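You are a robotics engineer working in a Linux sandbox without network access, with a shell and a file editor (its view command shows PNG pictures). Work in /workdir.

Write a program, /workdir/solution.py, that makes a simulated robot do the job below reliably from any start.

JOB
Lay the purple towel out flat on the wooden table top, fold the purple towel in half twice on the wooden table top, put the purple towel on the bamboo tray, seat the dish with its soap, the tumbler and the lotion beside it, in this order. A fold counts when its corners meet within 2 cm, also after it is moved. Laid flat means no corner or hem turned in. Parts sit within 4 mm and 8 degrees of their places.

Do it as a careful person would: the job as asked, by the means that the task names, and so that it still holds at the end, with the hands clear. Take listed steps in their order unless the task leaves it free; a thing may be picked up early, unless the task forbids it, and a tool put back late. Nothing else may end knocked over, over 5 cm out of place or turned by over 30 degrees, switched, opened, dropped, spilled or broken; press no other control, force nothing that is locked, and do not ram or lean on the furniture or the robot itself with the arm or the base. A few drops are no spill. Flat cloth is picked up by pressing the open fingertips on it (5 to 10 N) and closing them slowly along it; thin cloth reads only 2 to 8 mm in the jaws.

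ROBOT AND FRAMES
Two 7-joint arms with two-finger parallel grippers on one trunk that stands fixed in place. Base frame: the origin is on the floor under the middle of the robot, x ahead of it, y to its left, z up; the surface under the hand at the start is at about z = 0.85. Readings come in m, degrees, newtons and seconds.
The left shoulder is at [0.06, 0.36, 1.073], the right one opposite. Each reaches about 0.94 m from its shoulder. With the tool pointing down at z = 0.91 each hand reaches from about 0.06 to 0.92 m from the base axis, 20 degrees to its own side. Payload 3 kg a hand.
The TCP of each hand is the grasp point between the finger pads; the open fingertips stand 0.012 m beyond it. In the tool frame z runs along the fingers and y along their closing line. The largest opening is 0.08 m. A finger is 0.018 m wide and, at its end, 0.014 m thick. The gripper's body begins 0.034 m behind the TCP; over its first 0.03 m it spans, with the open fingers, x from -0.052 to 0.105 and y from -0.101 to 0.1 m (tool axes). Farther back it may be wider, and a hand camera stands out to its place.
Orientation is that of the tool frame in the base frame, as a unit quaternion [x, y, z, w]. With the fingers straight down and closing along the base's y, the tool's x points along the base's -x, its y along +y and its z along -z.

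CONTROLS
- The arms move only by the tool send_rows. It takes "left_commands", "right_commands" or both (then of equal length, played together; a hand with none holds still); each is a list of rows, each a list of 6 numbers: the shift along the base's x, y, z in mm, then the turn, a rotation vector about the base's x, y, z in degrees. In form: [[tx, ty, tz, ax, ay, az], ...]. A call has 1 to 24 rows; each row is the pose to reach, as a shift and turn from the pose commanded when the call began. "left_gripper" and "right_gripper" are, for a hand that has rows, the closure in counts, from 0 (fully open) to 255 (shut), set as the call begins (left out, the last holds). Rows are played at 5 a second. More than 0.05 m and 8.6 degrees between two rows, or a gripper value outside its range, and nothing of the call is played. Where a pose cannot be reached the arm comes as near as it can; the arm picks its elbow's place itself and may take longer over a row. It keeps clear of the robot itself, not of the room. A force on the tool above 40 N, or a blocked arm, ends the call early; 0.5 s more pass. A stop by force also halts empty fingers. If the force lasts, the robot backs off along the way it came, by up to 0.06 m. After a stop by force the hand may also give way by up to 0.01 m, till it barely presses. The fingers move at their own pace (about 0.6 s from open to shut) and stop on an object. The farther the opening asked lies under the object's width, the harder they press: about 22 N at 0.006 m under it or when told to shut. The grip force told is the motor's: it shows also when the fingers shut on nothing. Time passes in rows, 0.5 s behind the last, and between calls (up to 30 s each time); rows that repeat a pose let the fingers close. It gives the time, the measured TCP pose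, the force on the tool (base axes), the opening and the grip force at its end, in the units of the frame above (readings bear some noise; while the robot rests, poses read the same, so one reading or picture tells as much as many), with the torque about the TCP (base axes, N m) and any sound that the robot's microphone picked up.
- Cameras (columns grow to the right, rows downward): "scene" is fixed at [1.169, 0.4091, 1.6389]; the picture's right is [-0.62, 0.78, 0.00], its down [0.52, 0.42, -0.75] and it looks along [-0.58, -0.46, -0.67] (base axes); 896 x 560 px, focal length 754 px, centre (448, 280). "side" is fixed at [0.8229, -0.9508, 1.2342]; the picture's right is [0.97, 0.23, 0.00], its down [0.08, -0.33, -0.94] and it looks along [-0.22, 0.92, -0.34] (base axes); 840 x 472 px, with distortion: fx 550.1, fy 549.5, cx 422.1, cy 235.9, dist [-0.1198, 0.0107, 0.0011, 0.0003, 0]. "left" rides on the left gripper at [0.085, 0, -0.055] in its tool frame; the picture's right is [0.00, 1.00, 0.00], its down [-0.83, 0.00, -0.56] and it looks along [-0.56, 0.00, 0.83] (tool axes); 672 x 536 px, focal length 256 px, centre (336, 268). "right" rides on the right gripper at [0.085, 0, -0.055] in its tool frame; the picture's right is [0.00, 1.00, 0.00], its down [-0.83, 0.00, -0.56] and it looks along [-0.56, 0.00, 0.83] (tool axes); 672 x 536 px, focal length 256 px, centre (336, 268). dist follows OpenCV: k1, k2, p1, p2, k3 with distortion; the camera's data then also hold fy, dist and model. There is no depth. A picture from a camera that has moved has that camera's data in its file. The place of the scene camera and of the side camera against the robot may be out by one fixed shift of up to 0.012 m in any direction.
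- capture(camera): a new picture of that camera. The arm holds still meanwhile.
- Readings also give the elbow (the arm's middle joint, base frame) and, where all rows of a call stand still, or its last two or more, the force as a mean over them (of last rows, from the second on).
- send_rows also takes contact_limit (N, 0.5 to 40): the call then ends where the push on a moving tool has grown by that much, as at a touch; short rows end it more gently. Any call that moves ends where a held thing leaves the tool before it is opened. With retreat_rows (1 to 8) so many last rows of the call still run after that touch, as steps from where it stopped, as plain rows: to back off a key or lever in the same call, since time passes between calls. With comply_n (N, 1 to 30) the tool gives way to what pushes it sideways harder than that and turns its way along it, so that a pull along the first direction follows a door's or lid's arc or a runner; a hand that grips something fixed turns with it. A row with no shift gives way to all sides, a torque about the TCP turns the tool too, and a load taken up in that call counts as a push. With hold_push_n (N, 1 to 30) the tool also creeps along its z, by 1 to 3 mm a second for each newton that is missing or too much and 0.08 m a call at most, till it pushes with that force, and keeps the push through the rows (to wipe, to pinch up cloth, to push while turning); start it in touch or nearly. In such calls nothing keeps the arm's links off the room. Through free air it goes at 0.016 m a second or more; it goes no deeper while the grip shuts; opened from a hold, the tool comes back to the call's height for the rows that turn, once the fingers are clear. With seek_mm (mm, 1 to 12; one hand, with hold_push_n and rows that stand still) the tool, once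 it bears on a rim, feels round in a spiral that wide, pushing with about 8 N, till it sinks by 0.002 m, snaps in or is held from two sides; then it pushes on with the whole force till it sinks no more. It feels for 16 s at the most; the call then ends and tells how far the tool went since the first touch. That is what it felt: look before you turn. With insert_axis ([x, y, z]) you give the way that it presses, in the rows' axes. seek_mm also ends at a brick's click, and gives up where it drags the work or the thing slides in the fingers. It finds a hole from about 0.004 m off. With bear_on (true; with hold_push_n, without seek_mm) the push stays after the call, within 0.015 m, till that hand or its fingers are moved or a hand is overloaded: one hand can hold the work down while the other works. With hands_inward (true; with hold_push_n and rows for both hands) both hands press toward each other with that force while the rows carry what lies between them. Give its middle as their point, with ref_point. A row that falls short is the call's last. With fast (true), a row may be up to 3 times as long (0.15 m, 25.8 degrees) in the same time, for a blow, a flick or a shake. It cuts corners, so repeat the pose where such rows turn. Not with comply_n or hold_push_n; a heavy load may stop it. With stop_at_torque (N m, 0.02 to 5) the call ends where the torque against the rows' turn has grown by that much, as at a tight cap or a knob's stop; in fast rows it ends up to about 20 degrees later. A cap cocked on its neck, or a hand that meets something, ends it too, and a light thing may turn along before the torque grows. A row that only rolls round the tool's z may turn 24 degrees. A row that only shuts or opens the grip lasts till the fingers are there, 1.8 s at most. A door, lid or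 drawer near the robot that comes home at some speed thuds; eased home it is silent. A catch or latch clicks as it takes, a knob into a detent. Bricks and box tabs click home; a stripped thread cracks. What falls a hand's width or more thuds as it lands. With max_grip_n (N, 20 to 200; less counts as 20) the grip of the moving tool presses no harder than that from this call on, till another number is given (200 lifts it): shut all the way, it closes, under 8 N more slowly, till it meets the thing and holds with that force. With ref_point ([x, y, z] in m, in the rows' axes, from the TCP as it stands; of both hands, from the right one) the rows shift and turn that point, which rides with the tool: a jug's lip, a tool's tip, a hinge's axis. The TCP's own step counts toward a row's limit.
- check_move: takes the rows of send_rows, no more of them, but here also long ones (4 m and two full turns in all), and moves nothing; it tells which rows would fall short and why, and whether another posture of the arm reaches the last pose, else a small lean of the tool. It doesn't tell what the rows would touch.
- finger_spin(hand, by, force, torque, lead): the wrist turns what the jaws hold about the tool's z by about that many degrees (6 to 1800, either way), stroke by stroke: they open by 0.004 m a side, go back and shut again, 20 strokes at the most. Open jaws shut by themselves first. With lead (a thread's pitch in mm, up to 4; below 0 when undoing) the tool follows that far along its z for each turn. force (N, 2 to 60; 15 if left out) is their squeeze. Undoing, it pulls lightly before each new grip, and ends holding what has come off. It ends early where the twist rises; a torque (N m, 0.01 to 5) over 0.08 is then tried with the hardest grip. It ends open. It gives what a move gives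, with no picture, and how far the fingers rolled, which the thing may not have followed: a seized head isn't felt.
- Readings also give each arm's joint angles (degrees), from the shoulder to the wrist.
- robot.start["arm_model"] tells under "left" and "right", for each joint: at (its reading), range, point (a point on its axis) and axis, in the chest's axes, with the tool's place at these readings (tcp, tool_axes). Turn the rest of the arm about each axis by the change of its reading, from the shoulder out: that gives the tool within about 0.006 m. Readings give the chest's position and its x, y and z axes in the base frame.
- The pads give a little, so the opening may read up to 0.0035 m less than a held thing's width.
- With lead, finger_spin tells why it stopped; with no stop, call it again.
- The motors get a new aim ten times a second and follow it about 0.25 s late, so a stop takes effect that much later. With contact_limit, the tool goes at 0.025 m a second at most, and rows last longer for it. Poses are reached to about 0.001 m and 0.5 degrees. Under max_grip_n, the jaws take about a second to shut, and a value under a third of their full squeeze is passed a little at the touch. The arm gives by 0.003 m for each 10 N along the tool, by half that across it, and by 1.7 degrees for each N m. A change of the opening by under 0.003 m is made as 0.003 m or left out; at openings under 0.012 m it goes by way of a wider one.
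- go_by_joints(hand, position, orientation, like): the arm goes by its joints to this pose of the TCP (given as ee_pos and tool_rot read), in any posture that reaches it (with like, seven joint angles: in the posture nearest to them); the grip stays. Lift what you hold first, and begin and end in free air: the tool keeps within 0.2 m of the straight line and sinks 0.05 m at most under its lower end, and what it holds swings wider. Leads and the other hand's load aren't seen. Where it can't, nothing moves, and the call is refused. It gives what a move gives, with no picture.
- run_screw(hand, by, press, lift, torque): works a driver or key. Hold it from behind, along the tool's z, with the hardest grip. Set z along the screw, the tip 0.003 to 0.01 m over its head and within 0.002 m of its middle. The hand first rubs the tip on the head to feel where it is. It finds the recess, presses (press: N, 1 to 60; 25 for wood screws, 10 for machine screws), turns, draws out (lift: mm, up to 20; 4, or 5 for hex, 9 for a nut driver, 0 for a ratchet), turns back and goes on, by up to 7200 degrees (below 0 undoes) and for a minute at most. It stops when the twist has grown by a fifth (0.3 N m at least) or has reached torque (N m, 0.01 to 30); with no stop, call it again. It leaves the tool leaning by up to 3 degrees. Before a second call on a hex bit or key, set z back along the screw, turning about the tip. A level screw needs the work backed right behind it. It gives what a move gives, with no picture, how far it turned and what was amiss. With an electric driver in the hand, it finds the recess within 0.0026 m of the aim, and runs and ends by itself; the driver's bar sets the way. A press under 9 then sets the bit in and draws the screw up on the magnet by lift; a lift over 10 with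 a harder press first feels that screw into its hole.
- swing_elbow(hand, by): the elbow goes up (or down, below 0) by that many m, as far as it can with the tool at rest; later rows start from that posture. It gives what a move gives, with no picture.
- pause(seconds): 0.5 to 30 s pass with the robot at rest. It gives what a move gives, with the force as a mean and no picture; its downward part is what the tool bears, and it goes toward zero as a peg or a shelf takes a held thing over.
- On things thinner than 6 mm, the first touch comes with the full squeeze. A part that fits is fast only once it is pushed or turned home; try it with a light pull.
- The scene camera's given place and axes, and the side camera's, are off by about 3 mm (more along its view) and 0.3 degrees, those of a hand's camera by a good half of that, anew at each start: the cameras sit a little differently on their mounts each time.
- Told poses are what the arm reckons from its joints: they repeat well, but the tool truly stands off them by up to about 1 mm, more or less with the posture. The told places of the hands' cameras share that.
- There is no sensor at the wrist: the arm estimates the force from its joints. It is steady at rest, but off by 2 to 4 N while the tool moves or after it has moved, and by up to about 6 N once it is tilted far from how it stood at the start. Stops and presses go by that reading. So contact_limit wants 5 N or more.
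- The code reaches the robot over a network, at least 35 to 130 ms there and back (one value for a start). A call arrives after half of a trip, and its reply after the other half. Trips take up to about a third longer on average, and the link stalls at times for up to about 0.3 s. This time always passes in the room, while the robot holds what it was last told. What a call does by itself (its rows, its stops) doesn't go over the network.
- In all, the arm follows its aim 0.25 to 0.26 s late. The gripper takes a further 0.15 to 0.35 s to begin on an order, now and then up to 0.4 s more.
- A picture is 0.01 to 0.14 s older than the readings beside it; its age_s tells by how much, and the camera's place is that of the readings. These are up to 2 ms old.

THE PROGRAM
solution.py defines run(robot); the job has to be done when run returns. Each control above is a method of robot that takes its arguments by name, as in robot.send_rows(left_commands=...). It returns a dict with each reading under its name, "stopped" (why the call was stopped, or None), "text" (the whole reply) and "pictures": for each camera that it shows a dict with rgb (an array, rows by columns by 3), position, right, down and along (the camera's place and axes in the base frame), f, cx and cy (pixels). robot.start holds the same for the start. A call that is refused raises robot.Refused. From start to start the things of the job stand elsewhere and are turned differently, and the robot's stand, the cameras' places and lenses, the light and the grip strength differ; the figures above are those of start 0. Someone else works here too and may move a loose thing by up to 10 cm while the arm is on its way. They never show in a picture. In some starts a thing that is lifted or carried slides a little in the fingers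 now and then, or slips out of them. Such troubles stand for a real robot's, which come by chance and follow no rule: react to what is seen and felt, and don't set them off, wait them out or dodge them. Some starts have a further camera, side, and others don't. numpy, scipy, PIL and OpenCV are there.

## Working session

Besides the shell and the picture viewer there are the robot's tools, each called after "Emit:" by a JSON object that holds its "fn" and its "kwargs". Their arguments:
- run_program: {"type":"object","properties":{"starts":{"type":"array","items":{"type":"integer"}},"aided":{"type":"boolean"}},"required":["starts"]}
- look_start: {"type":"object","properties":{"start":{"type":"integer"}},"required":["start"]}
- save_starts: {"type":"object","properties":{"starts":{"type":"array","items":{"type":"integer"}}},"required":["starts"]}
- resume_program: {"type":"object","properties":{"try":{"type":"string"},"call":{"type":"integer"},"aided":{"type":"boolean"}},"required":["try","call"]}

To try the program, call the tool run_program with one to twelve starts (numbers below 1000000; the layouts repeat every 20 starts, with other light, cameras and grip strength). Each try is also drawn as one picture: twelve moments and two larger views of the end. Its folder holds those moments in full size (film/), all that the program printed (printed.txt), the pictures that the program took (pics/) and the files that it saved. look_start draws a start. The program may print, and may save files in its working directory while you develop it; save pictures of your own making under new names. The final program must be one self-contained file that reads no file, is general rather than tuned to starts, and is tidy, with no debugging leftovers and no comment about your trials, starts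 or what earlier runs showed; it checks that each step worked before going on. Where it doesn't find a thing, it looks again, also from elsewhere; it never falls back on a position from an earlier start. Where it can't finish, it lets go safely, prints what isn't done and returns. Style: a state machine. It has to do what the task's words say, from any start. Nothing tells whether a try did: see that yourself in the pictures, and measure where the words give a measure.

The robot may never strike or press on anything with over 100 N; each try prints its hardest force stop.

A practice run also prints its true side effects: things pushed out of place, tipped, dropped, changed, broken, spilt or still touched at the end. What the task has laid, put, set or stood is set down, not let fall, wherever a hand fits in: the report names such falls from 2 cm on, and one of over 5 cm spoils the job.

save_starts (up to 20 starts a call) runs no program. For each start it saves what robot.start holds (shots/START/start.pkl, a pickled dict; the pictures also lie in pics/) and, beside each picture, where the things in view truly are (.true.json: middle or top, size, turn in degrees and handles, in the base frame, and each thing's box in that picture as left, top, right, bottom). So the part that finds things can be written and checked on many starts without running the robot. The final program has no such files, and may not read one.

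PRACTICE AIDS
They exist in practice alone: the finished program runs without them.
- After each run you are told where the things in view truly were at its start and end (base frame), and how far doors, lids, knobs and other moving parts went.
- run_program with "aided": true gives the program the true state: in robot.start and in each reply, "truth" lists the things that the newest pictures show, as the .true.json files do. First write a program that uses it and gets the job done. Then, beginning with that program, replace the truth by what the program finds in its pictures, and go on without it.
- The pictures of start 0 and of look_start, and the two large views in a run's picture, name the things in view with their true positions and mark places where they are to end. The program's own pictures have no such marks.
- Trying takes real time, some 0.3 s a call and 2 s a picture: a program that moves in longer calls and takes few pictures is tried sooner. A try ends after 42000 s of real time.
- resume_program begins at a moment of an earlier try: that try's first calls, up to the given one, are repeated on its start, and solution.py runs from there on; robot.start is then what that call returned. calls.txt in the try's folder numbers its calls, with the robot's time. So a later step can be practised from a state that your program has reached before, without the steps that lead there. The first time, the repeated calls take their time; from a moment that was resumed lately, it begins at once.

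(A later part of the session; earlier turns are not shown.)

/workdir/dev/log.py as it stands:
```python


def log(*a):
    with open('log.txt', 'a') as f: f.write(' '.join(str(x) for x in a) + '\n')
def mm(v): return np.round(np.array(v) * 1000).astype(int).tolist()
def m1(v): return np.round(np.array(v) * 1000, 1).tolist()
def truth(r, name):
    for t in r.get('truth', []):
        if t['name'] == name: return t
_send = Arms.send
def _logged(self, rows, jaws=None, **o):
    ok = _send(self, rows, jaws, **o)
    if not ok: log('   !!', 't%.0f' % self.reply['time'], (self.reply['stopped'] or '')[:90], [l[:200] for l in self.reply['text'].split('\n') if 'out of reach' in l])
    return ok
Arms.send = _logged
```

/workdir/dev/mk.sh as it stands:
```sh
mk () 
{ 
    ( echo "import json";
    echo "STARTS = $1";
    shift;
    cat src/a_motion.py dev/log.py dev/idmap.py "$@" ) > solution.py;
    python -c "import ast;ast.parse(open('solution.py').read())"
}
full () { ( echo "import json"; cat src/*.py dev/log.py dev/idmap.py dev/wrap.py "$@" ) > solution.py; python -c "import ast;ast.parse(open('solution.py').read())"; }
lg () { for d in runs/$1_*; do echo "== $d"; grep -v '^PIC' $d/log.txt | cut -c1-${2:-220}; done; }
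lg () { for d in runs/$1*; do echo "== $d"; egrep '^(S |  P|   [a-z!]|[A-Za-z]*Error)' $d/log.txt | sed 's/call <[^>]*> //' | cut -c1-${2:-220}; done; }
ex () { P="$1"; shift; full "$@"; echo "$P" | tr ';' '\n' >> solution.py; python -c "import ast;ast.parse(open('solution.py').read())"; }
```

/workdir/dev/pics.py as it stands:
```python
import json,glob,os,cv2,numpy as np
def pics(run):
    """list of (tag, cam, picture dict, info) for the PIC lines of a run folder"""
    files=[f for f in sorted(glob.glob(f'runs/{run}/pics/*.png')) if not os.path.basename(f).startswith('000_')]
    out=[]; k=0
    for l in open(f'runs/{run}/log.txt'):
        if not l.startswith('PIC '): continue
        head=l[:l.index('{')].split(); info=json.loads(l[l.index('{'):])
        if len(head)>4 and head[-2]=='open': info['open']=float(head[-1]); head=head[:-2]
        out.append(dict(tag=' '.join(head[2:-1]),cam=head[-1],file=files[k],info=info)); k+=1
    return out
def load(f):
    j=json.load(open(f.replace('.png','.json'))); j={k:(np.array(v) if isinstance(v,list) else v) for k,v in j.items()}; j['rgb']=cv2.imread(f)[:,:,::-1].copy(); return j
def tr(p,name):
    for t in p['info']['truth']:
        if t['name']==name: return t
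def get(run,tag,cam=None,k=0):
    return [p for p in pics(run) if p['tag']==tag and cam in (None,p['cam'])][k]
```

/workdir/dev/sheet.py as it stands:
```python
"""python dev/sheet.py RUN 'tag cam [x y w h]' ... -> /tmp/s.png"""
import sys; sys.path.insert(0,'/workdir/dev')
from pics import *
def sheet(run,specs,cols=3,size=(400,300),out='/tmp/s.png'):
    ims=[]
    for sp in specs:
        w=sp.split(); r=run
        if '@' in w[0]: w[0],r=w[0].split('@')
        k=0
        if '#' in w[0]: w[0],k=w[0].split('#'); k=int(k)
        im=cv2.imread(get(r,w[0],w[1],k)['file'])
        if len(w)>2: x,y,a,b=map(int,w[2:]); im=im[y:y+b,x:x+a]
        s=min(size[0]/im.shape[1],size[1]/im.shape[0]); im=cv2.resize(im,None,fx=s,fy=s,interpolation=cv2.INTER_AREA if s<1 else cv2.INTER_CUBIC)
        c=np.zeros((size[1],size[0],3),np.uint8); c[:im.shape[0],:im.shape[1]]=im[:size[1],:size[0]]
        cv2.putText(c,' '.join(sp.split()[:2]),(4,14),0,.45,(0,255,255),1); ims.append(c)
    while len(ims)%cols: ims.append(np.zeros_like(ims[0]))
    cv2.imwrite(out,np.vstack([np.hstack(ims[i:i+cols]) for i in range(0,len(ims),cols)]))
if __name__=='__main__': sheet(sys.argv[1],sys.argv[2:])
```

Emit:
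{"fn": "run_program", "kwargs": {"starts": [0,6,10,12,13], "aided": true}}

```text
start 0: the program ran to its end; ended at 298 s after 282 calls; force stops 0; side effects: none; picture: runs/025_start0/film.png
truly, at the start (base frame, m): purple towel middle [0.654, 0.28, 0.862], its own corners [[0.699, 0.144, 0.853], [0.707, 0.143, 0.871], [0.661, 0.422, 0.877], [0.587, 0.414, 0.853]], 31% lying open; wooden table top top [0.935, -0.3, 0.85], turned -90.0 degrees; bamboo tray top [0.815, -0.317, 0.856], turned -90.0 degrees; ribbed soap dish middle [0.608, -0.259, 0.864], turned 1.0 degrees; guest soap middle [0.611, -0.363, 0.867], turned -54.0 degrees; teal tumbler middle [0.613, -0.445, 0.894], turned -89.0 degrees; guest lotion bottle middle [0.591, -0.506, 0.894], turned -99.0 degrees; guest goods tray middle [0.611, -0.371, 0.854], turned -89.0 degrees; bamboo guest tray middle [0.815, -0.37, 0.863], turned -90.0 degrees; orange tablet middle [0.859, 0.335, 0.857], turned 90.0 degrees; pink tablet middle [0.88, 0.314, 0.857], turned 90.0 degrees
truly, at the end (base frame, m): purple towel middle [0.599, 0.005, 0.831], its own corners [[0.521, -0.173, 0.751], [0.773, -0.118, 0.854], [0.731, 0.175, 0.857], [0.522, 0.118, 0.711]], 71% lying open; wooden table top top [0.935, -0.3, 0.85], turned -90.0 degrees; bamboo tray top [0.815, -0.317, 0.856], turned -90.0 degrees; ribbed soap dish middle [0.747, -0.48, 0.865], turned 90.0 degrees; guest soap middle [0.749, -0.481, 0.877], turned -90.0 degrees; teal tumbler middle [0.834, -0.479, 0.895], turned -88.0 degrees; guest lotion bottle middle [0.903, -0.478, 0.895], turned -100.0 degrees; bamboo guest tray middle [0.815, -0.37, 0.863], turned -90.0 degrees; nail lamp middle [1.15, -0.515, 0.903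], turned -90.0 degrees; guest goods tray middle [0.611, -0.371, 0.854], turned -89.0 degrees; battery charger middle [1.145, -0.315, 0.869], turned -90.0 degrees; tablet dish middle [0.88, 0.335, 0.857], turned 90.0 degrees; foundation brush middle [0.96, 0.157, 0.857], turned 87.0 degrees; steel tool tray middle [0.92, -0.805, 0.858], turned -90.0 degrees; battery tester button middle [1.128, -0.204, 0.874], slid to -0.0 (shut 0.0, open 0.003); powder brush middle [1.0, 0.157, 0.86], turned 94.0 degrees
truly, parts that move: nail lamp start button slides from 0 (shut) to 3 (open) mm: -0 at the start, -0 to -0 on the way, -0 at the end; tweezers leg turns from 6 (shut) to 0 (open) degrees: -0 at the start, -0 to -0 on the way, -0 at the end; battery tester button slides from 0 (shut) to 3 (open) mm: -0 at the start, -0 to -0 on the way, -0 at the end; toothbrush button slides from 0 (shut) to 3 (open) mm: -0 at the start, -0 to -0 on the way, -0 at the end

start 6: the program ran to its end; ended at 268 s after 255 calls; force stops 0; side effects: none; picture: runs/025_start6/film.png
truly, at the start (base frame, m): purple towel middle [0.517, 0.452, 0.862], its own corners [[0.513, 0.309, 0.853], [0.519, 0.306, 0.871], [0.573, 0.584, 0.878], [0.5, 0.601, 0.853]], 30% lying open; wooden table top top [0.785, -0.15, 0.85], turned -90.0 degrees; bamboo tray top [0.665, -0.167, 0.856], turned -90.0 degrees; ribbed soap dish middle [0.47, -0.107, 0.864], turned -5.0 degrees; guest soap middle [0.462, -0.211, 0.867], turned -60.0 degrees; teal tumbler middle [0.455, -0.293, 0.894], turned -95.0 degrees; guest lotion bottle middle [0.45, -0.358, 0.894], turned -95.0 degrees; guest goods tray middle [0.461, -0.219, 0.854], turned -95.0 degrees; bamboo guest tray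 middle [0.665, -0.22, 0.863], turned -90.0 degrees; worn brush head middle [0.898, 0.15, 1.043], turned -90.0 degrees; toothbrush button middle [0.885, 0.15, 0.95], slid to -0.0 (shut 0.0, open 0.003); foundation brush middle [0.81, 0.307, 0.857], turned 87.0 degrees; new brush head middle [0.862, 0.1, 0.892], turned 90.0 degrees; electric toothbrush middle [0.9, 0.15, 0.925], turned -90.0 degrees; powder brush middle [0.85, 0.307, 0.86], turned 94.0 degrees; pink tablet middle [0.73, 0.464, 0.857], turned 90.0 degrees
truly, at the end (base frame, m): purple towel middle [0.472, 0.126, 0.841], its own corners [[0.364, -0.042, 0.775], [0.648, -0.011, 0.856], [0.625, 0.286, 0.857], [0.372, 0.253, 0.752]], 81% lying open; wooden table top top [0.785, -0.15, 0.85], turned -90.0 degrees; bamboo tray top [0.665, -0.166, 0.856], turned -90.0 degrees; ribbed soap dish middle [0.597, -0.328, 0.865], turned -90.0 degrees; guest soap middle [0.6, -0.33, 0.877], turned -90.0 degrees; teal tumbler middle [0.684, -0.328, 0.895], turned -95.0 degrees; guest lotion bottle middle [0.753, -0.327, 0.895], turned -95.0 degrees; bamboo guest tray middle [0.665, -0.22, 0.863], turned -90.0 degrees; nail lamp start button middle [0.967, -0.401, 0.958], slid to -0.0 (shut 0.0, open 0.003); nail lamp middle [1.0, -0.365, 0.903], turned -90.0 degrees; guest goods tray middle [0.461, -0.219, 0.854], turned -95.0 degrees; foundation brush middle [0.81, 0.307, 0.857], turned 87.0 degrees; tweezers middle [0.733, -0.615, 0.858], turned -88.0 degrees; battery charger middle [0.995, -0.165, 0.869], turned -90.0 degrees; toothbrush button middle [0.885, 0.15, 0.95], slid to -0.0 (shut 0.0, open 0.003); pink tablet middle [0.73, 0.464, 0.857], turned 90.0 degrees
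truly, parts that move: toothbrush button slides from 0 (shut) to 3 (open) mm: -0 at the start, -0 to -0 on the way, -0 at the end; nail lamp start button slides from 0 (shut) to 3 (open) mm: -0 at the start, -0 to -0 on the way, -0 at the end; tweezers leg turns from 6 (shut) to 0 (open) degrees: -0 at the start, -0 to -0 on the way, -0 at the end

start 10: the program ran to its end; ended at 227 s after 159 calls; force stops 0; side effects: none; picture: runs/025_start10/film.png
truly, at the start (base frame, m): purple towel middle [0.566, 0.369, 0.862], its own corners [[0.611, 0.233, 0.853], [0.618, 0.232, 0.871], [0.573, 0.512, 0.878], [0.499, 0.503, 0.853]], 31% lying open; wooden table top top [0.835, -0.2, 0.85], turned -90.0 degrees; bamboo tray top [0.715, -0.216, 0.856], turned -90.0 degrees; ribbed soap dish middle [0.512, -0.153, 0.864], turned -3.0 degrees; guest soap middle [0.506, -0.257, 0.867], turned -58.0 degrees; teal tumbler middle [0.501, -0.339, 0.894], turned -93.0 degrees; guest lotion bottle middle [0.497, -0.405, 0.894], turned -93.0 degrees; guest goods tray middle [0.505, -0.265, 0.854], turned -93.0 degrees; pink tablet middle [0.78, 0.414, 0.857], turned 90.0 degrees; orange tablet middle [0.759, 0.435, 0.857], turned 90.0 degrees; tablet dish middle [0.78, 0.435, 0.857], turned 90.0 degrees; foundation brush middle [0.86, 0.257, 0.857], turned 87.0 degrees; yellow tablet middle [0.801, 0.435, 0.857], turned 90.0 degrees; white tablet middle [0.78, 0.456, 0.857], turned 90.0 degrees; worn brush head middle [0.948, 0.1, 1.043], turned -90.0 degrees; bamboo guest tray middle [0.715, -0.27, 0.863], turned -90.0 degrees
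truly, at the end (base frame, m): purple towel middle [0.715, -0.226, 0.874], its own corners [[0.808, -0.169, 0.869], [0.804, -0.182, 0.877], [0.811, -0.184, 0.859], [0.812, -0.185, 0.866]], 22% lying open; wooden table top top [0.835, -0.2, 0.85], turned -90.0 degrees; bamboo tray top [0.715, -0.216, 0.856], turned -90.0 degrees; ribbed soap dish middle [0.647, -0.378, 0.865], turned -90.0 degrees; guest soap middle [0.506, -0.257, 0.867], turned -58.0 degrees; teal tumbler middle [0.501, -0.339, 0.894], turned -93.0 degrees; guest lotion bottle middle [0.497, -0.405, 0.894], turned -93.0 degrees; guest goods tray middle [0.505, -0.265, 0.854], turned -93.0 degrees; bamboo guest tray middle [0.715, -0.27, 0.863], turned -90.0 degrees; orange tablet middle [0.759, 0.435, 0.857], turned 90.0 degrees; pink tablet middle [0.78, 0.414, 0.857], turned 90.0 degrees; tablet dish middle [0.78, 0.435, 0.857], turned 90.0 degrees; white tablet middle [0.78, 0.456, 0.857], turned 90.0 degrees; yellow tablet middle [0.801, 0.435, 0.857], turned 90.0 degrees; foundation brush middle [0.86, 0.257, 0.857], turned 87.0 degrees; powder brush middle [0.9, 0.257, 0.86], turned 94.0 degrees
truly, parts that move: nail lamp start button slides from 0 (shut) to 3 (open) mm: -0 at the start, -0 to -0 on the way, -0 at the end; tweezers leg turns from 6 (shut) to 0 (open) degrees: -0 at the start, -0 to -0 on the way, -0 at the end; toothbrush button slides from 0 (shut) to 3 (open) mm: -0 at the start, -0 to -0 on the way, -0 at the end

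start 12: the program ran to its end; ended at 279 s after 253 calls; force stops 0; side effects: none; picture: runs/025_start12/film.png
truly, at the start (base frame, m): purple towel middle [0.683, 0.444, 0.862], its own corners [[0.679, 0.301, 0.853], [0.686, 0.298, 0.871], [0.738, 0.576, 0.878], [0.666, 0.593, 0.853]], 31% lying open; wooden table top top [0.935, -0.1, 0.85], turned -90.0 degrees; bamboo tray top [0.815, -0.117, 0.856], turned -90.0 degrees; ribbed soap dish middle [0.617, -0.063, 0.864], turned -3.0 degrees; guest soap middle [0.611, -0.167, 0.867], turned -58.0 degrees; teal tumbler middle [0.606, -0.249, 0.894], turned -93.0 degrees; guest lotion bottle middle [0.603, -0.315, 0.894], turned -93.0 degrees; guest goods tray middle [0.61, -0.175, 0.854], turned -93.0 degrees; bamboo guest tray middle [0.815, -0.17, 0.863], turned -90.0 degrees
truly, at the end (base frame, m): purple towel middle [0.596, 0.167, 0.829], its own corners [[0.523, 0.023, 0.714], [0.74, 0.007, 0.853], [0.757, 0.304, 0.858], [0.526, 0.316, 0.732]], 70% lying open; wooden table top top [0.935, -0.1, 0.85], turned -90.0 degrees; bamboo tray top [0.815, -0.116, 0.856], turned -90.0 degrees; ribbed soap dish middle [0.747, -0.278, 0.865], turned -90.0 degrees; guest soap middle [0.611, -0.167, 0.867], turned -58.0 degrees; teal tumbler middle [0.606, -0.249, 0.894], turned -93.0 degrees; guest lotion bottle middle [0.603, -0.315, 0.894], turned -93.0 degrees; guest goods tray middle [0.61, -0.175, 0.854], turned -93.0 degrees; bamboo guest tray middle [0.815, -0.17, 0.863], turned -90.0 degrees; foundation brush middle [0.96, 0.357, 0.857], turned 87.0 degrees; pink tablet middle [0.88, 0.514, 0.857], turned 90.0 degrees; orange tablet middle [0.859, 0.535, 0.857], turned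 90.0 degrees; tablet dish middle [0.88, 0.535, 0.857], turned 90.0 degrees; toothbrush button middle [1.035, 0.2, 0.95], slid to -0.0 (shut 0.0, open 0.003); powder brush middle [1.0, 0.357, 0.86], turned 94.0 degrees; new brush head middle [1.012, 0.15, 0.892], turned 90.0 degrees
truly, parts that move: nail lamp start button slides from 0 (shut) to 3 (open) mm: -0 at the start, -0 to -0 on the way, -0 at the end; tweezers leg turns from 6 (shut) to 0 (open) degrees: -0 at the start, -0 to -0 on the way, -0 at the end; battery tester button slides from 0 (shut) to 3 (open) mm: -0 at the start, -0 to -0 on the way, -0 at the end; toothbrush button slides from 0 (shut) to 3 (open) mm: -0 at the start, -0 to -0 on the way, -0 at the end

start 13: the program ran to its end; ended at 215 s after 188 calls; force stops 0; side effects: none; picture: runs/025_start13/film.png
truly, at the start (base frame, m): purple towel middle [0.53, 0.363, 0.862], its own corners [[0.511, 0.222, 0.853], [0.517, 0.217, 0.871], [0.599, 0.489, 0.877], [0.529, 0.513, 0.853]], 31% lying open; wooden table top top [0.785, -0.2, 0.85], turned -90.0 degrees; bamboo tray top [0.665, -0.217, 0.856], turned -90.0 degrees; ribbed soap dish middle [0.443, -0.162, 0.864], turned 2.0 degrees; guest soap middle [0.44, -0.243, 0.867], turned 98.0 degrees; teal tumbler middle [0.449, -0.348, 0.894], turned -88.0 degrees; guest lotion bottle middle [0.444, -0.42, 0.894], turned -165.0 degrees; worn brush head middle [0.898, 0.1, 1.043], turned -90.0 degrees; toothbrush button middle [0.885, 0.1, 0.95], slid to -0.0 (shut 0.0, open 0.003); foundation brush middle [0.81, 0.257, 0.857], turned 87.0 degrees; electric toothbrush middle [0.9, 0.1, 0.925], turned -90.0 degrees; new brush head middle [0.862,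 0.05, 0.892], turned 90.0 degrees; powder brush middle [0.85, 0.257, 0.86], turned 94.0 degrees; guest goods tray middle [0.447, -0.274, 0.854], turned -88.0 degrees; pink tablet middle [0.73, 0.414, 0.857], turned 90.0 degrees; bamboo guest tray middle [0.665, -0.27, 0.863], turned -90.0 degrees
truly, at the end (base frame, m): purple towel middle [0.497, 0.076, 0.848], its own corners [[0.367, -0.08, 0.793], [0.668, -0.073, 0.856], [0.669, 0.225, 0.856], [0.358, 0.217, 0.793]], 90% lying open; wooden table top top [0.785, -0.2, 0.85], turned -90.0 degrees; bamboo tray top [0.665, -0.216, 0.856], turned -90.0 degrees; ribbed soap dish middle [0.597, -0.378, 0.865], turned 90.0 degrees; guest soap middle [0.598, -0.379, 0.877], turned 90.0 degrees; teal tumbler middle [0.684, -0.377, 0.895], turned -88.0 degrees; guest lotion bottle middle [0.753, -0.378, 0.895], turned -164.0 degrees; bamboo guest tray middle [0.665, -0.27, 0.863], turned -90.0 degrees; nail lamp start button middle [0.967, -0.451, 0.958], slid to -0.0 (shut 0.0, open 0.003); nail lamp middle [1.0, -0.415, 0.903], turned -90.0 degrees; guest goods tray middle [0.447, -0.274, 0.854], turned -88.0 degrees; foundation brush middle [0.81, 0.257, 0.857], turned 87.0 degrees; battery charger middle [0.995, -0.215, 0.869], turned -90.0 degrees; pocket comb middle [0.766, -0.685, 0.856], turned -92.0 degrees; worn brush head middle [0.898, 0.1, 1.043], turned -90.0 degrees; powder brush middle [0.85, 0.257, 0.86], turned 94.0 degrees
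truly, parts that move: toothbrush button slides from 0 (shut) to 3 (open) mm: -0 at the start, -0 to -0 on the way, -0 at the end; nail lamp start button slides from 0 (shut) to 3 (open) mm: -0 at the start, -0 to -0 on the way, -0 at the end; tweezers leg turns from 6 (shut) to 0 (open) degrees: -0 at the start, -0 to -0 on the way, -0 at the end
```

```bash
cd /workdir; source dev/mk.sh; lg 025_start10 175; lg 025_start13 175 | head -42
```

```text
== runs/025_start10
S survey ok t0-8 c0 [186, 233, 3] rel [[7, -1, 18], [-38, 279, 25], [-112, 270, 0]] d01 19 d32 79 max 297 xy 296 sides [111, 287, 105, 285]
S bring_towel ok t8-25 c0 [145, -5, 3] rel [[7, -2, 18], [-5, 282, 24], [-80, 283, 0]] d01 19 d32 79 max 299 xy 298 sides [101, 286, 105, 297]
   pinch 0.03 [4.6, 0.0]
   pinch 0.032 [4.1]
   pinch_top_layer [4.6, 4.1]
S spread_towel ok t25-60 c0 [145, -5, 3] rel [[7, -2, 18], [-5, 282, 24], [-80, 283, 0]] d01 19 d32 79 max 299 xy 298 sides [101, 286, 105, 297]
S check_flat ok t60-62 c0 [35, -95, 3] rel [[351, 31, 2], [333, 319, 0], [-17, 297, 0]] d01 352 d32 351 max 461 xy 461 sides [353, 286, 351, 294]
   draw_hem_to [34, 20]
   scoop_near_hem [3.0, 3.0] hem [-19, -20] c0 [-21, -94, -4] rel [[357, 13, 9], [355, 309, 7], [0, 296, -6]] d01 357 d32 355 max 471 xy 471 sides [356, 294, 351, 298]
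   let_hem_down c0 [61, -89, 190] rel [[188, 9, -184], [186, 302, -187], [-1, 285, 4]] d01 263 d32 268 max 401 xy 355 sides [356, 294, 351, 298]
S fold_once ok t62-94 c0 [259, -75, 11] rel [[-7, -6, -5], [-9, 288, -7], [-6, 285, 4]] d01 10 d32 12 max 294 xy 294 sides [180, 282, 181, 298]
S turn_strip ok t94-109 c0 [-13, -55, 9] rel [[-4, 7, -6], [291, 7, -6], [287, 3, 5]] d01 10 d32 12 max 295 xy 295 sides [289, 169, 310, 174]
   draw_hem_to [-16, -23]
   scoop_near_hem [4.9, 5.1] hem [-21, -22] c0 [-22, -52, 4] rel [[-3, 7, -7], [294, 0, -1], [290, -4, 9]] d01 10 d32 11 max 297 xy 297 sides [289, 171, 310, 176]
   let_hem_down c0 [61, -46, 163] rel [[-2, 6, 1], [136, -10, -160], [132, -13, -149]] d01 6 d32 12 max 213 xy 139 sides [289, 171, 310, 176]
S fold_twice ok t109-142 c0 [208, -57, 13] rel [[-9, 6, 8], [-12, -2, -10], [-16, -5, -3]] d01 13 d32 9 max 20 xy 17 sides [150, 177, 135, 179]
S swing_packet ok t142-154 c0 [208, -57, 13] rel [[-9, 6, 8], [-12, -2, -10], [-16, -5, -3]] d01 13 d32 9 max 20 xy 17 sides [150, 177, 135, 179]
   pinch 0.08 [20.3]
S carry_towel ok t154-174 c0 [383, -169, 19] rel [[-4, -13, 8], [3, -15, -10], [4, -16, -3]] d01 16 d32 7 max 19 xy 16 sides [191, 121, 180, 127]
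   grasp dish h 0.02 p 0 87>0
   held dish met 0.96 off [-0.6, -0.1, 0.4] tilt 0.6
   !! t191 stopped in row 4 (right hand): the force on the tool changed by as much as was asked; the  []
S seat_dish ok t174-195 dish [-68.0, -108.0, 15.0] y-90 | soap [-209.0, 13.0, 17.0] y-58 | tumbler [-214.0, -69.0, 44.0] y-93 | lotion [-218.0, -135.0, 44.0] y-93
   grasp soap h 0.025 p -30 31>0
S seat_soap FAIL t195-200 dish [-68.0, -108.0, 15.0] y-90 | soap [-209.0, 13.0, 17.0] y-58 | tumbler [-214.0, -69.0, 44.0] y-93 | lotion [-218.0, -135.0, 44.0] y-93
  P seat_soap: the soap is no longer there
   grasp soap h 0.025 p -30 31>0
S seat_soap FAIL t202-207 dish [-68.0, -108.0, 15.0] y-90 | soap [-209.0, 13.0, 17.0] y-58 | tumbler [-214.0, -69.0, 44.0] y-93 | lotion [-218.0, -135.0, 44.0] y-93
  P seat_soap: the soap is no longer there
   grasp soap h 0.025 p -30 31>0
S seat_soap FAIL t210-215 dish [-68.0, -108.0, 15.0] y-90 | soap [-209.0, 13.0, 17.0] y-58 | tumbler [-214.0, -69.0, 44.0] y-93 | lotion [-218.0, -135.0, 44.0] y-93
  P seat_soap: the soap is no longer there
   grasp soap h 0.025 p -30 31>0
S seat_soap FAIL t217-223 dish [-68.0, -108.0, 15.0] y-90 | soap [-209.0, 13.0, 17.0] y-58 | tumbler [-214.0, -69.0, 44.0] y-93 | lotion [-218.0, -135.0, 44.0] y-93
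  P seat_soap: the soap is no longer there
  P Not done: seat the soap, seat the tumbler, seat the lotion
== runs/025_start13
S survey ok t0-8 c0 [137, 222, 3] rel [[6, -5, 18], [88, 267, 24], [18, 291, 0]] d01 20 d32 78 max 297 xy 296 sides [106, 284, 105, 286]
S bring_towel ok t8-11 c0 [137, 222, 3] rel [[6, -5, 18], [88, 267, 24], [18, 291, 0]] d01 20 d32 78 max 297 xy 296 sides [99, 283, 105, 292]
   pinch 0.03 [4.6, 4.6]
   pinch_top_layer [4.6, 4.6]
S spread_towel ok t11-42 c0 [137, 222, 3] rel [[6, -5, 18], [88, 267, 24], [18, 291, 0]] d01 20 d32 78 max 297 xy 296 sides [99, 283, 105, 292]
S check_flat ok t42-45 c0 [36, -77, 3] rel [[349, 9, 2], [347, 300, 2], [-2, 298, 0]] d01 349 d32 349 max 459 xy 459 sides [349, 292, 350, 299]
   draw_hem_to [37, 37]
   draw_hem_to [-19, -17]
   scoop_near_hem [29.6, 29.9] hem [-19, -17] c0 [-22, -76, -6] rel [[357, 7, 12], [355, 304, 12], [-2, 294, -3]] d01 357 d32 357 max 468 xy 467 sides [356, 298, 356, 302]
S fold_once FAIL t45-56 c0 [-22, -76, -6] rel [[357, 7, 12], [355, 304, 12], [-2, 294, -3]] d01 357 d32 357 max 468 xy 467 sides [356, 298, 356, 302]
  P fold_once: the towel has been moved
S size_up ok t59-61 c0 [-22, -76, -6] rel [[357, 7, 12], [355, 304, 12], [-2, 294, -3]] d01 357 d32 357 max 468 xy 467 sides [354, 297, 351, 299]
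S check_flat ok t61-63 c0 [-22, -76, -6] rel [[357, 7, 12], [355, 304, 12], [-2, 294, -3]] d01 357 d32 357 max 468 xy 467 sides [351, 298, 350, 300]
   draw_hem_to [-16, -14]
S smooth_towel ok t63-69 c0 [-22, -76, -6] rel [[357, 7, 12], [355, 304, 12], [-2, 294, -3]] d01 357 d32 357 max 468 xy 467 sides [351, 298, 350, 300]
S check_flat ok t69-70 c0 [-3, -80, 3] rel [[338, 11, 2], [337, 308, 3], [-7, 298, -1]] d01 338 d32 344 max 457 xy 457 sides [339, 297, 345, 300]
   draw_hem_to [-6, -10]
   draw_hem_to [-18, -17]
   scoop_near_hem [29.9, 29.9] hem [-18, -17] c0 [-20, -79, -4] rel [[355, 10, 9], [354, 307, 10], [-3, 296, -2]] d01 355 d32 357 max 469 xy 469 sides [354, 296, 355, 300]
S turn_over FAIL t70-81 c0 [-20, -79, -4] rel [[355, 10, 9], [354, 307, 10], [-3, 296, -2]] d01 355 d32 357 max 469 xy 469 sides [354, 296, 355, 300]
  P turn_over: the towel has been moved
S size_up ok t84-86 c0 [-20, -79, -4] rel [[355, 10, 9], [354, 307, 10], [-3, 296, -2]] d01 355 d32 357 max 469 xy 469 sides [353, 297, 351, 300]
S check_flat ok t86-87 c0 [-20, -79, -4] rel [[355, 10, 9], [354, 307, 10], [-3, 296, -2]] d01 355 d32 357 max 469 xy 469 sides [352, 298, 350, 300]
   draw_hem_to [-15, -14]
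   draw_hem_to [-17, -14]
   draw_hem_to [-8, -12]
   draw_hem_to [-8, -10]
   scoop_near_hem [79.8, 79.5] hem [-7, -8] c0 [-7, -80, -57] rel [[301, 7, 63], [302, 305, 63], [-9, 297, 0]] d01 308 d32 317 max 434 xy 429 sides [302, 298, 305, 305]
S turn_over FAIL t87-122 c0 [-7, -80, -57] rel [[301, 7, 63], [302, 305, 63], [-9, 297, 0]] d01 308 d32 317 max 434 xy 429 sides [302, 298, 305, 305]
  P turn_over: the hem could not be brought over the table's edge
S size_up ok t124-125 c0 [-7, -80, -57] rel [[301, 7, 63], [302, 305, 63], [-9, 297, 0]] d01 308 d32 317 max 434 xy 429 sides [300, 297, 299, 304]
  P Not done: fold it once, fold it twice, put it on the tray, seat the dish, seat the soap, seat the tumbler, seat the lotion
   grasp dish h 0.02 p 0 -88>-0
   held dish met 0.92 off [-0.2, 0.3, -0.2] tilt 0.2
   !! t145 stopped in row 4 (right hand): the force on the tool changed by as much as was asked; the  []
S seat_dish ok t128-149 dish [-68.0, -108.0, 15.0] y90 | soap [-225.0, 27.0, 17.0] y98 | tumbler [-216.0, -78.0, 44.0] y-88 | lotion [-221.0, -150.0, 44.0] y-165
   grasp soap h 0.025 p 0 -82>-91
   held soap met 0.73 off [0.7, -0.6, -0.3] tilt 0.2
   !! t166 stopped in row 5 (right hand): the force on the tool changed by as much as was asked; the  []
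S seat_soap ok t149-169 dish [-68.0, -108.0, 15.0] y90 | soap [-67.0, -109.0, 27.0] y90 | tumbler [-216.0, -78.0, 44.0] y-88 | lotion [-221.0, -150.0, 44.0] y-165
   grasp tumbler h 0.064 p 0 60>60
```

```bash
cd /workdir; source dev/mk.sh; for s in 0 6 12; do lg 025_start$s 150 | egrep -v 'survey|size_up|bring_t' | head -16; lg 025_start$s 150 | egrep 'held|P seat|S seat' | cut -c1-70 | head -12; done; lg 025_start13 | egrep 'held|P seat|S seat' | cut -c1-70| tail -4; python dev/sheet.py 025_start13 'fold_once#1 left' 'fold_once#2 left' 'fold_once#2 right' 'seat_soap#1@025_start10 right' 'seat_soap#1@025_start12 right' 'seat_soap#1@025_start6 right'
```

```text
== runs/025_start0
   pinch 0.03 [4.4, 0.8]
   pinch 0.032 [4.4]
   pinch_top_layer [4.4, 4.4]
S spread_towel ok t26-60 c0 [148, -74, 3] rel [[7, -4, 18], [-6, 284, 24], [-81, 285, 0]] d01 20 d32 79 max 303 xy 302 sides [100, 286, 104, 295]
S check_flat ok t60-62 c0 [39, -159, 3] rel [[345, 8, 1], [348, 301, 3], [0, 298, 0]] d01 345 d32 348 max 460 xy 460 sides [345, 293, 348, 297]
   draw_hem_to [38, 39]
   draw_hem_to [-28, -15]
   draw_hem_to [-23, -16]
   draw_hem_to [-20, -12]
   scoop_near_hem [80.0, 80.0] hem [-16, -12] c0 [-22, -163, -12] rel [[353, 28, 16], [332, 323, 19], [5, 294, -25]] d01 354 d32 331 max 464 xy 463 si
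S fold_once FAIL t62-95 c0 [-22, -163, -12] rel [[353, 28, 16], [332, 323, 19], [5, 294, -25]] d01 354 d32 331 max 464 xy 463 sides [349, 295, 321, 30
  P fold_once: the hem could not be brought over the table's edge
S check_flat ok t97-98 c0 [-22, -163, -12] rel [[353, 28, 16], [332, 323, 19], [5, 294, -25]] d01 354 d32 331 max 464 xy 463 sides [343, 296, 320, 300
   draw_hem_to [-14, -8]
S smooth_towel ok t98-105 c0 [-22, -163, -12] rel [[353, 28, 16], [332, 323, 19], [5, 294, -25]] d01 354 d32 331 max 464 xy 463 sides [343, 296, 320, 
   held dish met 0.67 off [0.3, -0.4, -1.7] tilt 1.8
   held dish met 0.82 off [-0.9, -1.2, 0.0] tilt 0.4
S seat_dish ok t206-231 dish [-68.0, -110.0, 15.0] y90 | soap [-204.0,
   held soap met 0.57 off [0.7, -0.1, -0.3] tilt 0.2
S seat_soap ok t231-249 dish [-68.0, -110.0, 15.0] y90 | soap [-66.0, 
   held tumbler met 0.58 off [1.5, 0.3, -0.9] tilt 0.5
   held tumbler met 0.76 off [0.8, -0.1, -0.7] tilt 0.6
S seat_tumbler ok t249-271 dish [-68.0, -110.0, 15.0] y90 | soap [-66.
   held lotion met 0.94 off [0.3, 1.2, -1.8] tilt 0.7
S seat_lotion ok t271-296 dish [-68.0, -110.0, 15.0] y90 | soap [-66.0
== runs/025_start6
   pinch 0.03 [4.2, 3.9]
   pinch_top_layer [4.2, 3.9]
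S spread_towel ok t21-47 c0 [141, 42, 3] rel [[7, -2, 18], [2, 282, 24], [-73, 285, 0]] d01 19 d32 79 max 298 xy 298 sides [99, 282, 104, 291]
S check_flat ok t47-49 c0 [36, -30, 3] rel [[352, 14, 2], [346, 304, 3], [-2, 298, 0]] d01 352 d32 348 max 461 xy 461 sides [352, 288, 348, 296]
   draw_hem_to [36, 33]
   draw_hem_to [-20, -18]
   draw_hem_to [-20, -18]
   draw_hem_to [-20, -16]
   scoop_near_hem [80.1, 79.5] hem [-18, -14] c0 [-23, -32, -17] rel [[352, 10, 23], [345, 307, 24], [2, 293, -8]] d01 353 d32 345 max 462 xy 462 side
S fold_once FAIL t49-84 c0 [-23, -32, -17] rel [[352, 10, 23], [345, 307, 24], [2, 293, -8]] d01 353 d32 345 max 462 xy 462 sides [344, 297, 332, 307]
  P fold_once: the hem could not be brought over the table's edge
S check_flat ok t87-89 c0 [-23, -32, -17] rel [[352, 10, 23], [345, 307, 24], [2, 293, -8]] d01 353 d32 345 max 462 xy 462 sides [338, 296, 328, 298]
   draw_hem_to [-13, -9]
S smooth_towel ok t89-97 c0 [-23, -32, -17] rel [[352, 10, 23], [345, 307, 24], [2, 293, -8]] d01 353 d32 345 max 462 xy 462 sides [338, 296, 328, 298
S check_flat ok t97-98 c0 [-11, -37, 3] rel [[340, 16, 2], [333, 312, 3], [-9, 297, -14]] d01 340 d32 343 max 456 xy 456 sides [343, 295, 330, 298]
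   held dish met 0.85 off [0.2, -0.6, 0.6] tilt 0.6
S seat_dish ok t178-200 dish [-68.0, -109.0, 15.0] y-90 | soap [-203.0
   held soap met 0.94 off [0.5, -0.4, -1.1] tilt 0.8
   held soap met 0.84 off [0.5, -0.2, -0.9] tilt 0.5
S seat_soap ok t200-223 dish [-68.0, -108.0, 15.0] y-90 | soap [-65.0,
   held tumbler met 0.78 off [1.2, 1.2, -1.5] tilt 1.5
S seat_tumbler ok t223-241 dish [-68.0, -108.0, 15.0] y-90 | soap [-65
   held lotion met 0.91 off [-0.0, 0.0, 0.3] tilt 0.4
S seat_lotion ok t241-267 dish [-68.0, -108.0, 15.0] y-90 | soap [-65.
== runs/025_start12
   pinch 0.03 [1.0, 3.5]
   pinch 0.032 [3.8]
   pinch_top_layer [3.8, 3.5]
S spread_towel ok t21-58 c0 [143, 93, 3] rel [[7, -2, 18], [-1, 282, 24], [-77, 285, 0]] d01 19 d32 80 max 300 xy 299 sides [101, 290, 107, 301]
S check_flat ok t58-61 c0 [42, 12, 3] rel [[356, 15, 0], [342, 307, 4], [-7, 298, 0]] d01 356 d32 349 max 460 xy 460 sides [355, 287, 354, 294]
   draw_hem_to [41, 34]
   draw_hem_to [-19, -16]
   draw_hem_to [-20, -15]
   draw_hem_to [-17, -16]
   scoop_near_hem [79.4, 80.1] hem [-10, -13] c0 [-21, 12, -24] rel [[346, 14, 27], [336, 310, 32], [2, 295, -9]] d01 347 d32 337 max 458 xy 457 sides
S fold_once FAIL t61-98 c0 [-21, 12, -24] rel [[346, 14, 27], [336, 310, 32], [2, 295, -9]] d01 347 d32 337 max 458 xy 457 sides [333, 291, 331, 300]
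  P fold_once: the hem could not be brought over the table's edge
S check_flat ok t102-103 c0 [-21, 12, -24] rel [[346, 14, 27], [336, 310, 32], [2, 295, -9]] d01 347 d32 337 max 458 xy 457 sides [332, 291, 327, 299]
   draw_hem_to [-7, -10]
S smooth_towel ok t103-110 c0 [-21, 12, -24] rel [[346, 14, 27], [336, 310, 32], [2, 295, -9]] d01 347 d32 337 max 458 xy 457 sides [332, 291, 327, 29
   held dish met 0.92 off [-0.2, -0.1, -0.2] tilt 1.1
S seat_dish ok t224-246 dish [-68.0, -108.0, 15.0] y-90 | soap [-204.0
S seat_soap FAIL t246-251 dish [-68.0, -108.0, 15.0] y-90 | soap [-204
  P seat_soap: the soap is no longer there
S seat_soap FAIL t254-259 dish [-68.0, -108.0, 15.0] y-90 | soap [-204
  P seat_soap: the soap is no longer there
S seat_soap FAIL t261-266 dish [-68.0, -108.0, 15.0] y-90 | soap [-204
  P seat_soap: the soap is no longer there
S seat_soap FAIL t269-274 dish [-68.0, -108.0, 15.0] y-90 | soap [-204
  P seat_soap: the soap is no longer there
   held tumbler met 0.83 off [1.0, 1.6, -1.0] tilt 0.6
S seat_tumbler ok t169-189 dish [-68.0, -108.0, 15.0] y90 | soap [-67.
   held lotion met 0.80 off [0.7, 0.1, 0.8] tilt 1.0
S seat_lotion ok t189-213 dish [-68.0, -108.0, 15.0] y90 | soap [-67.0
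```

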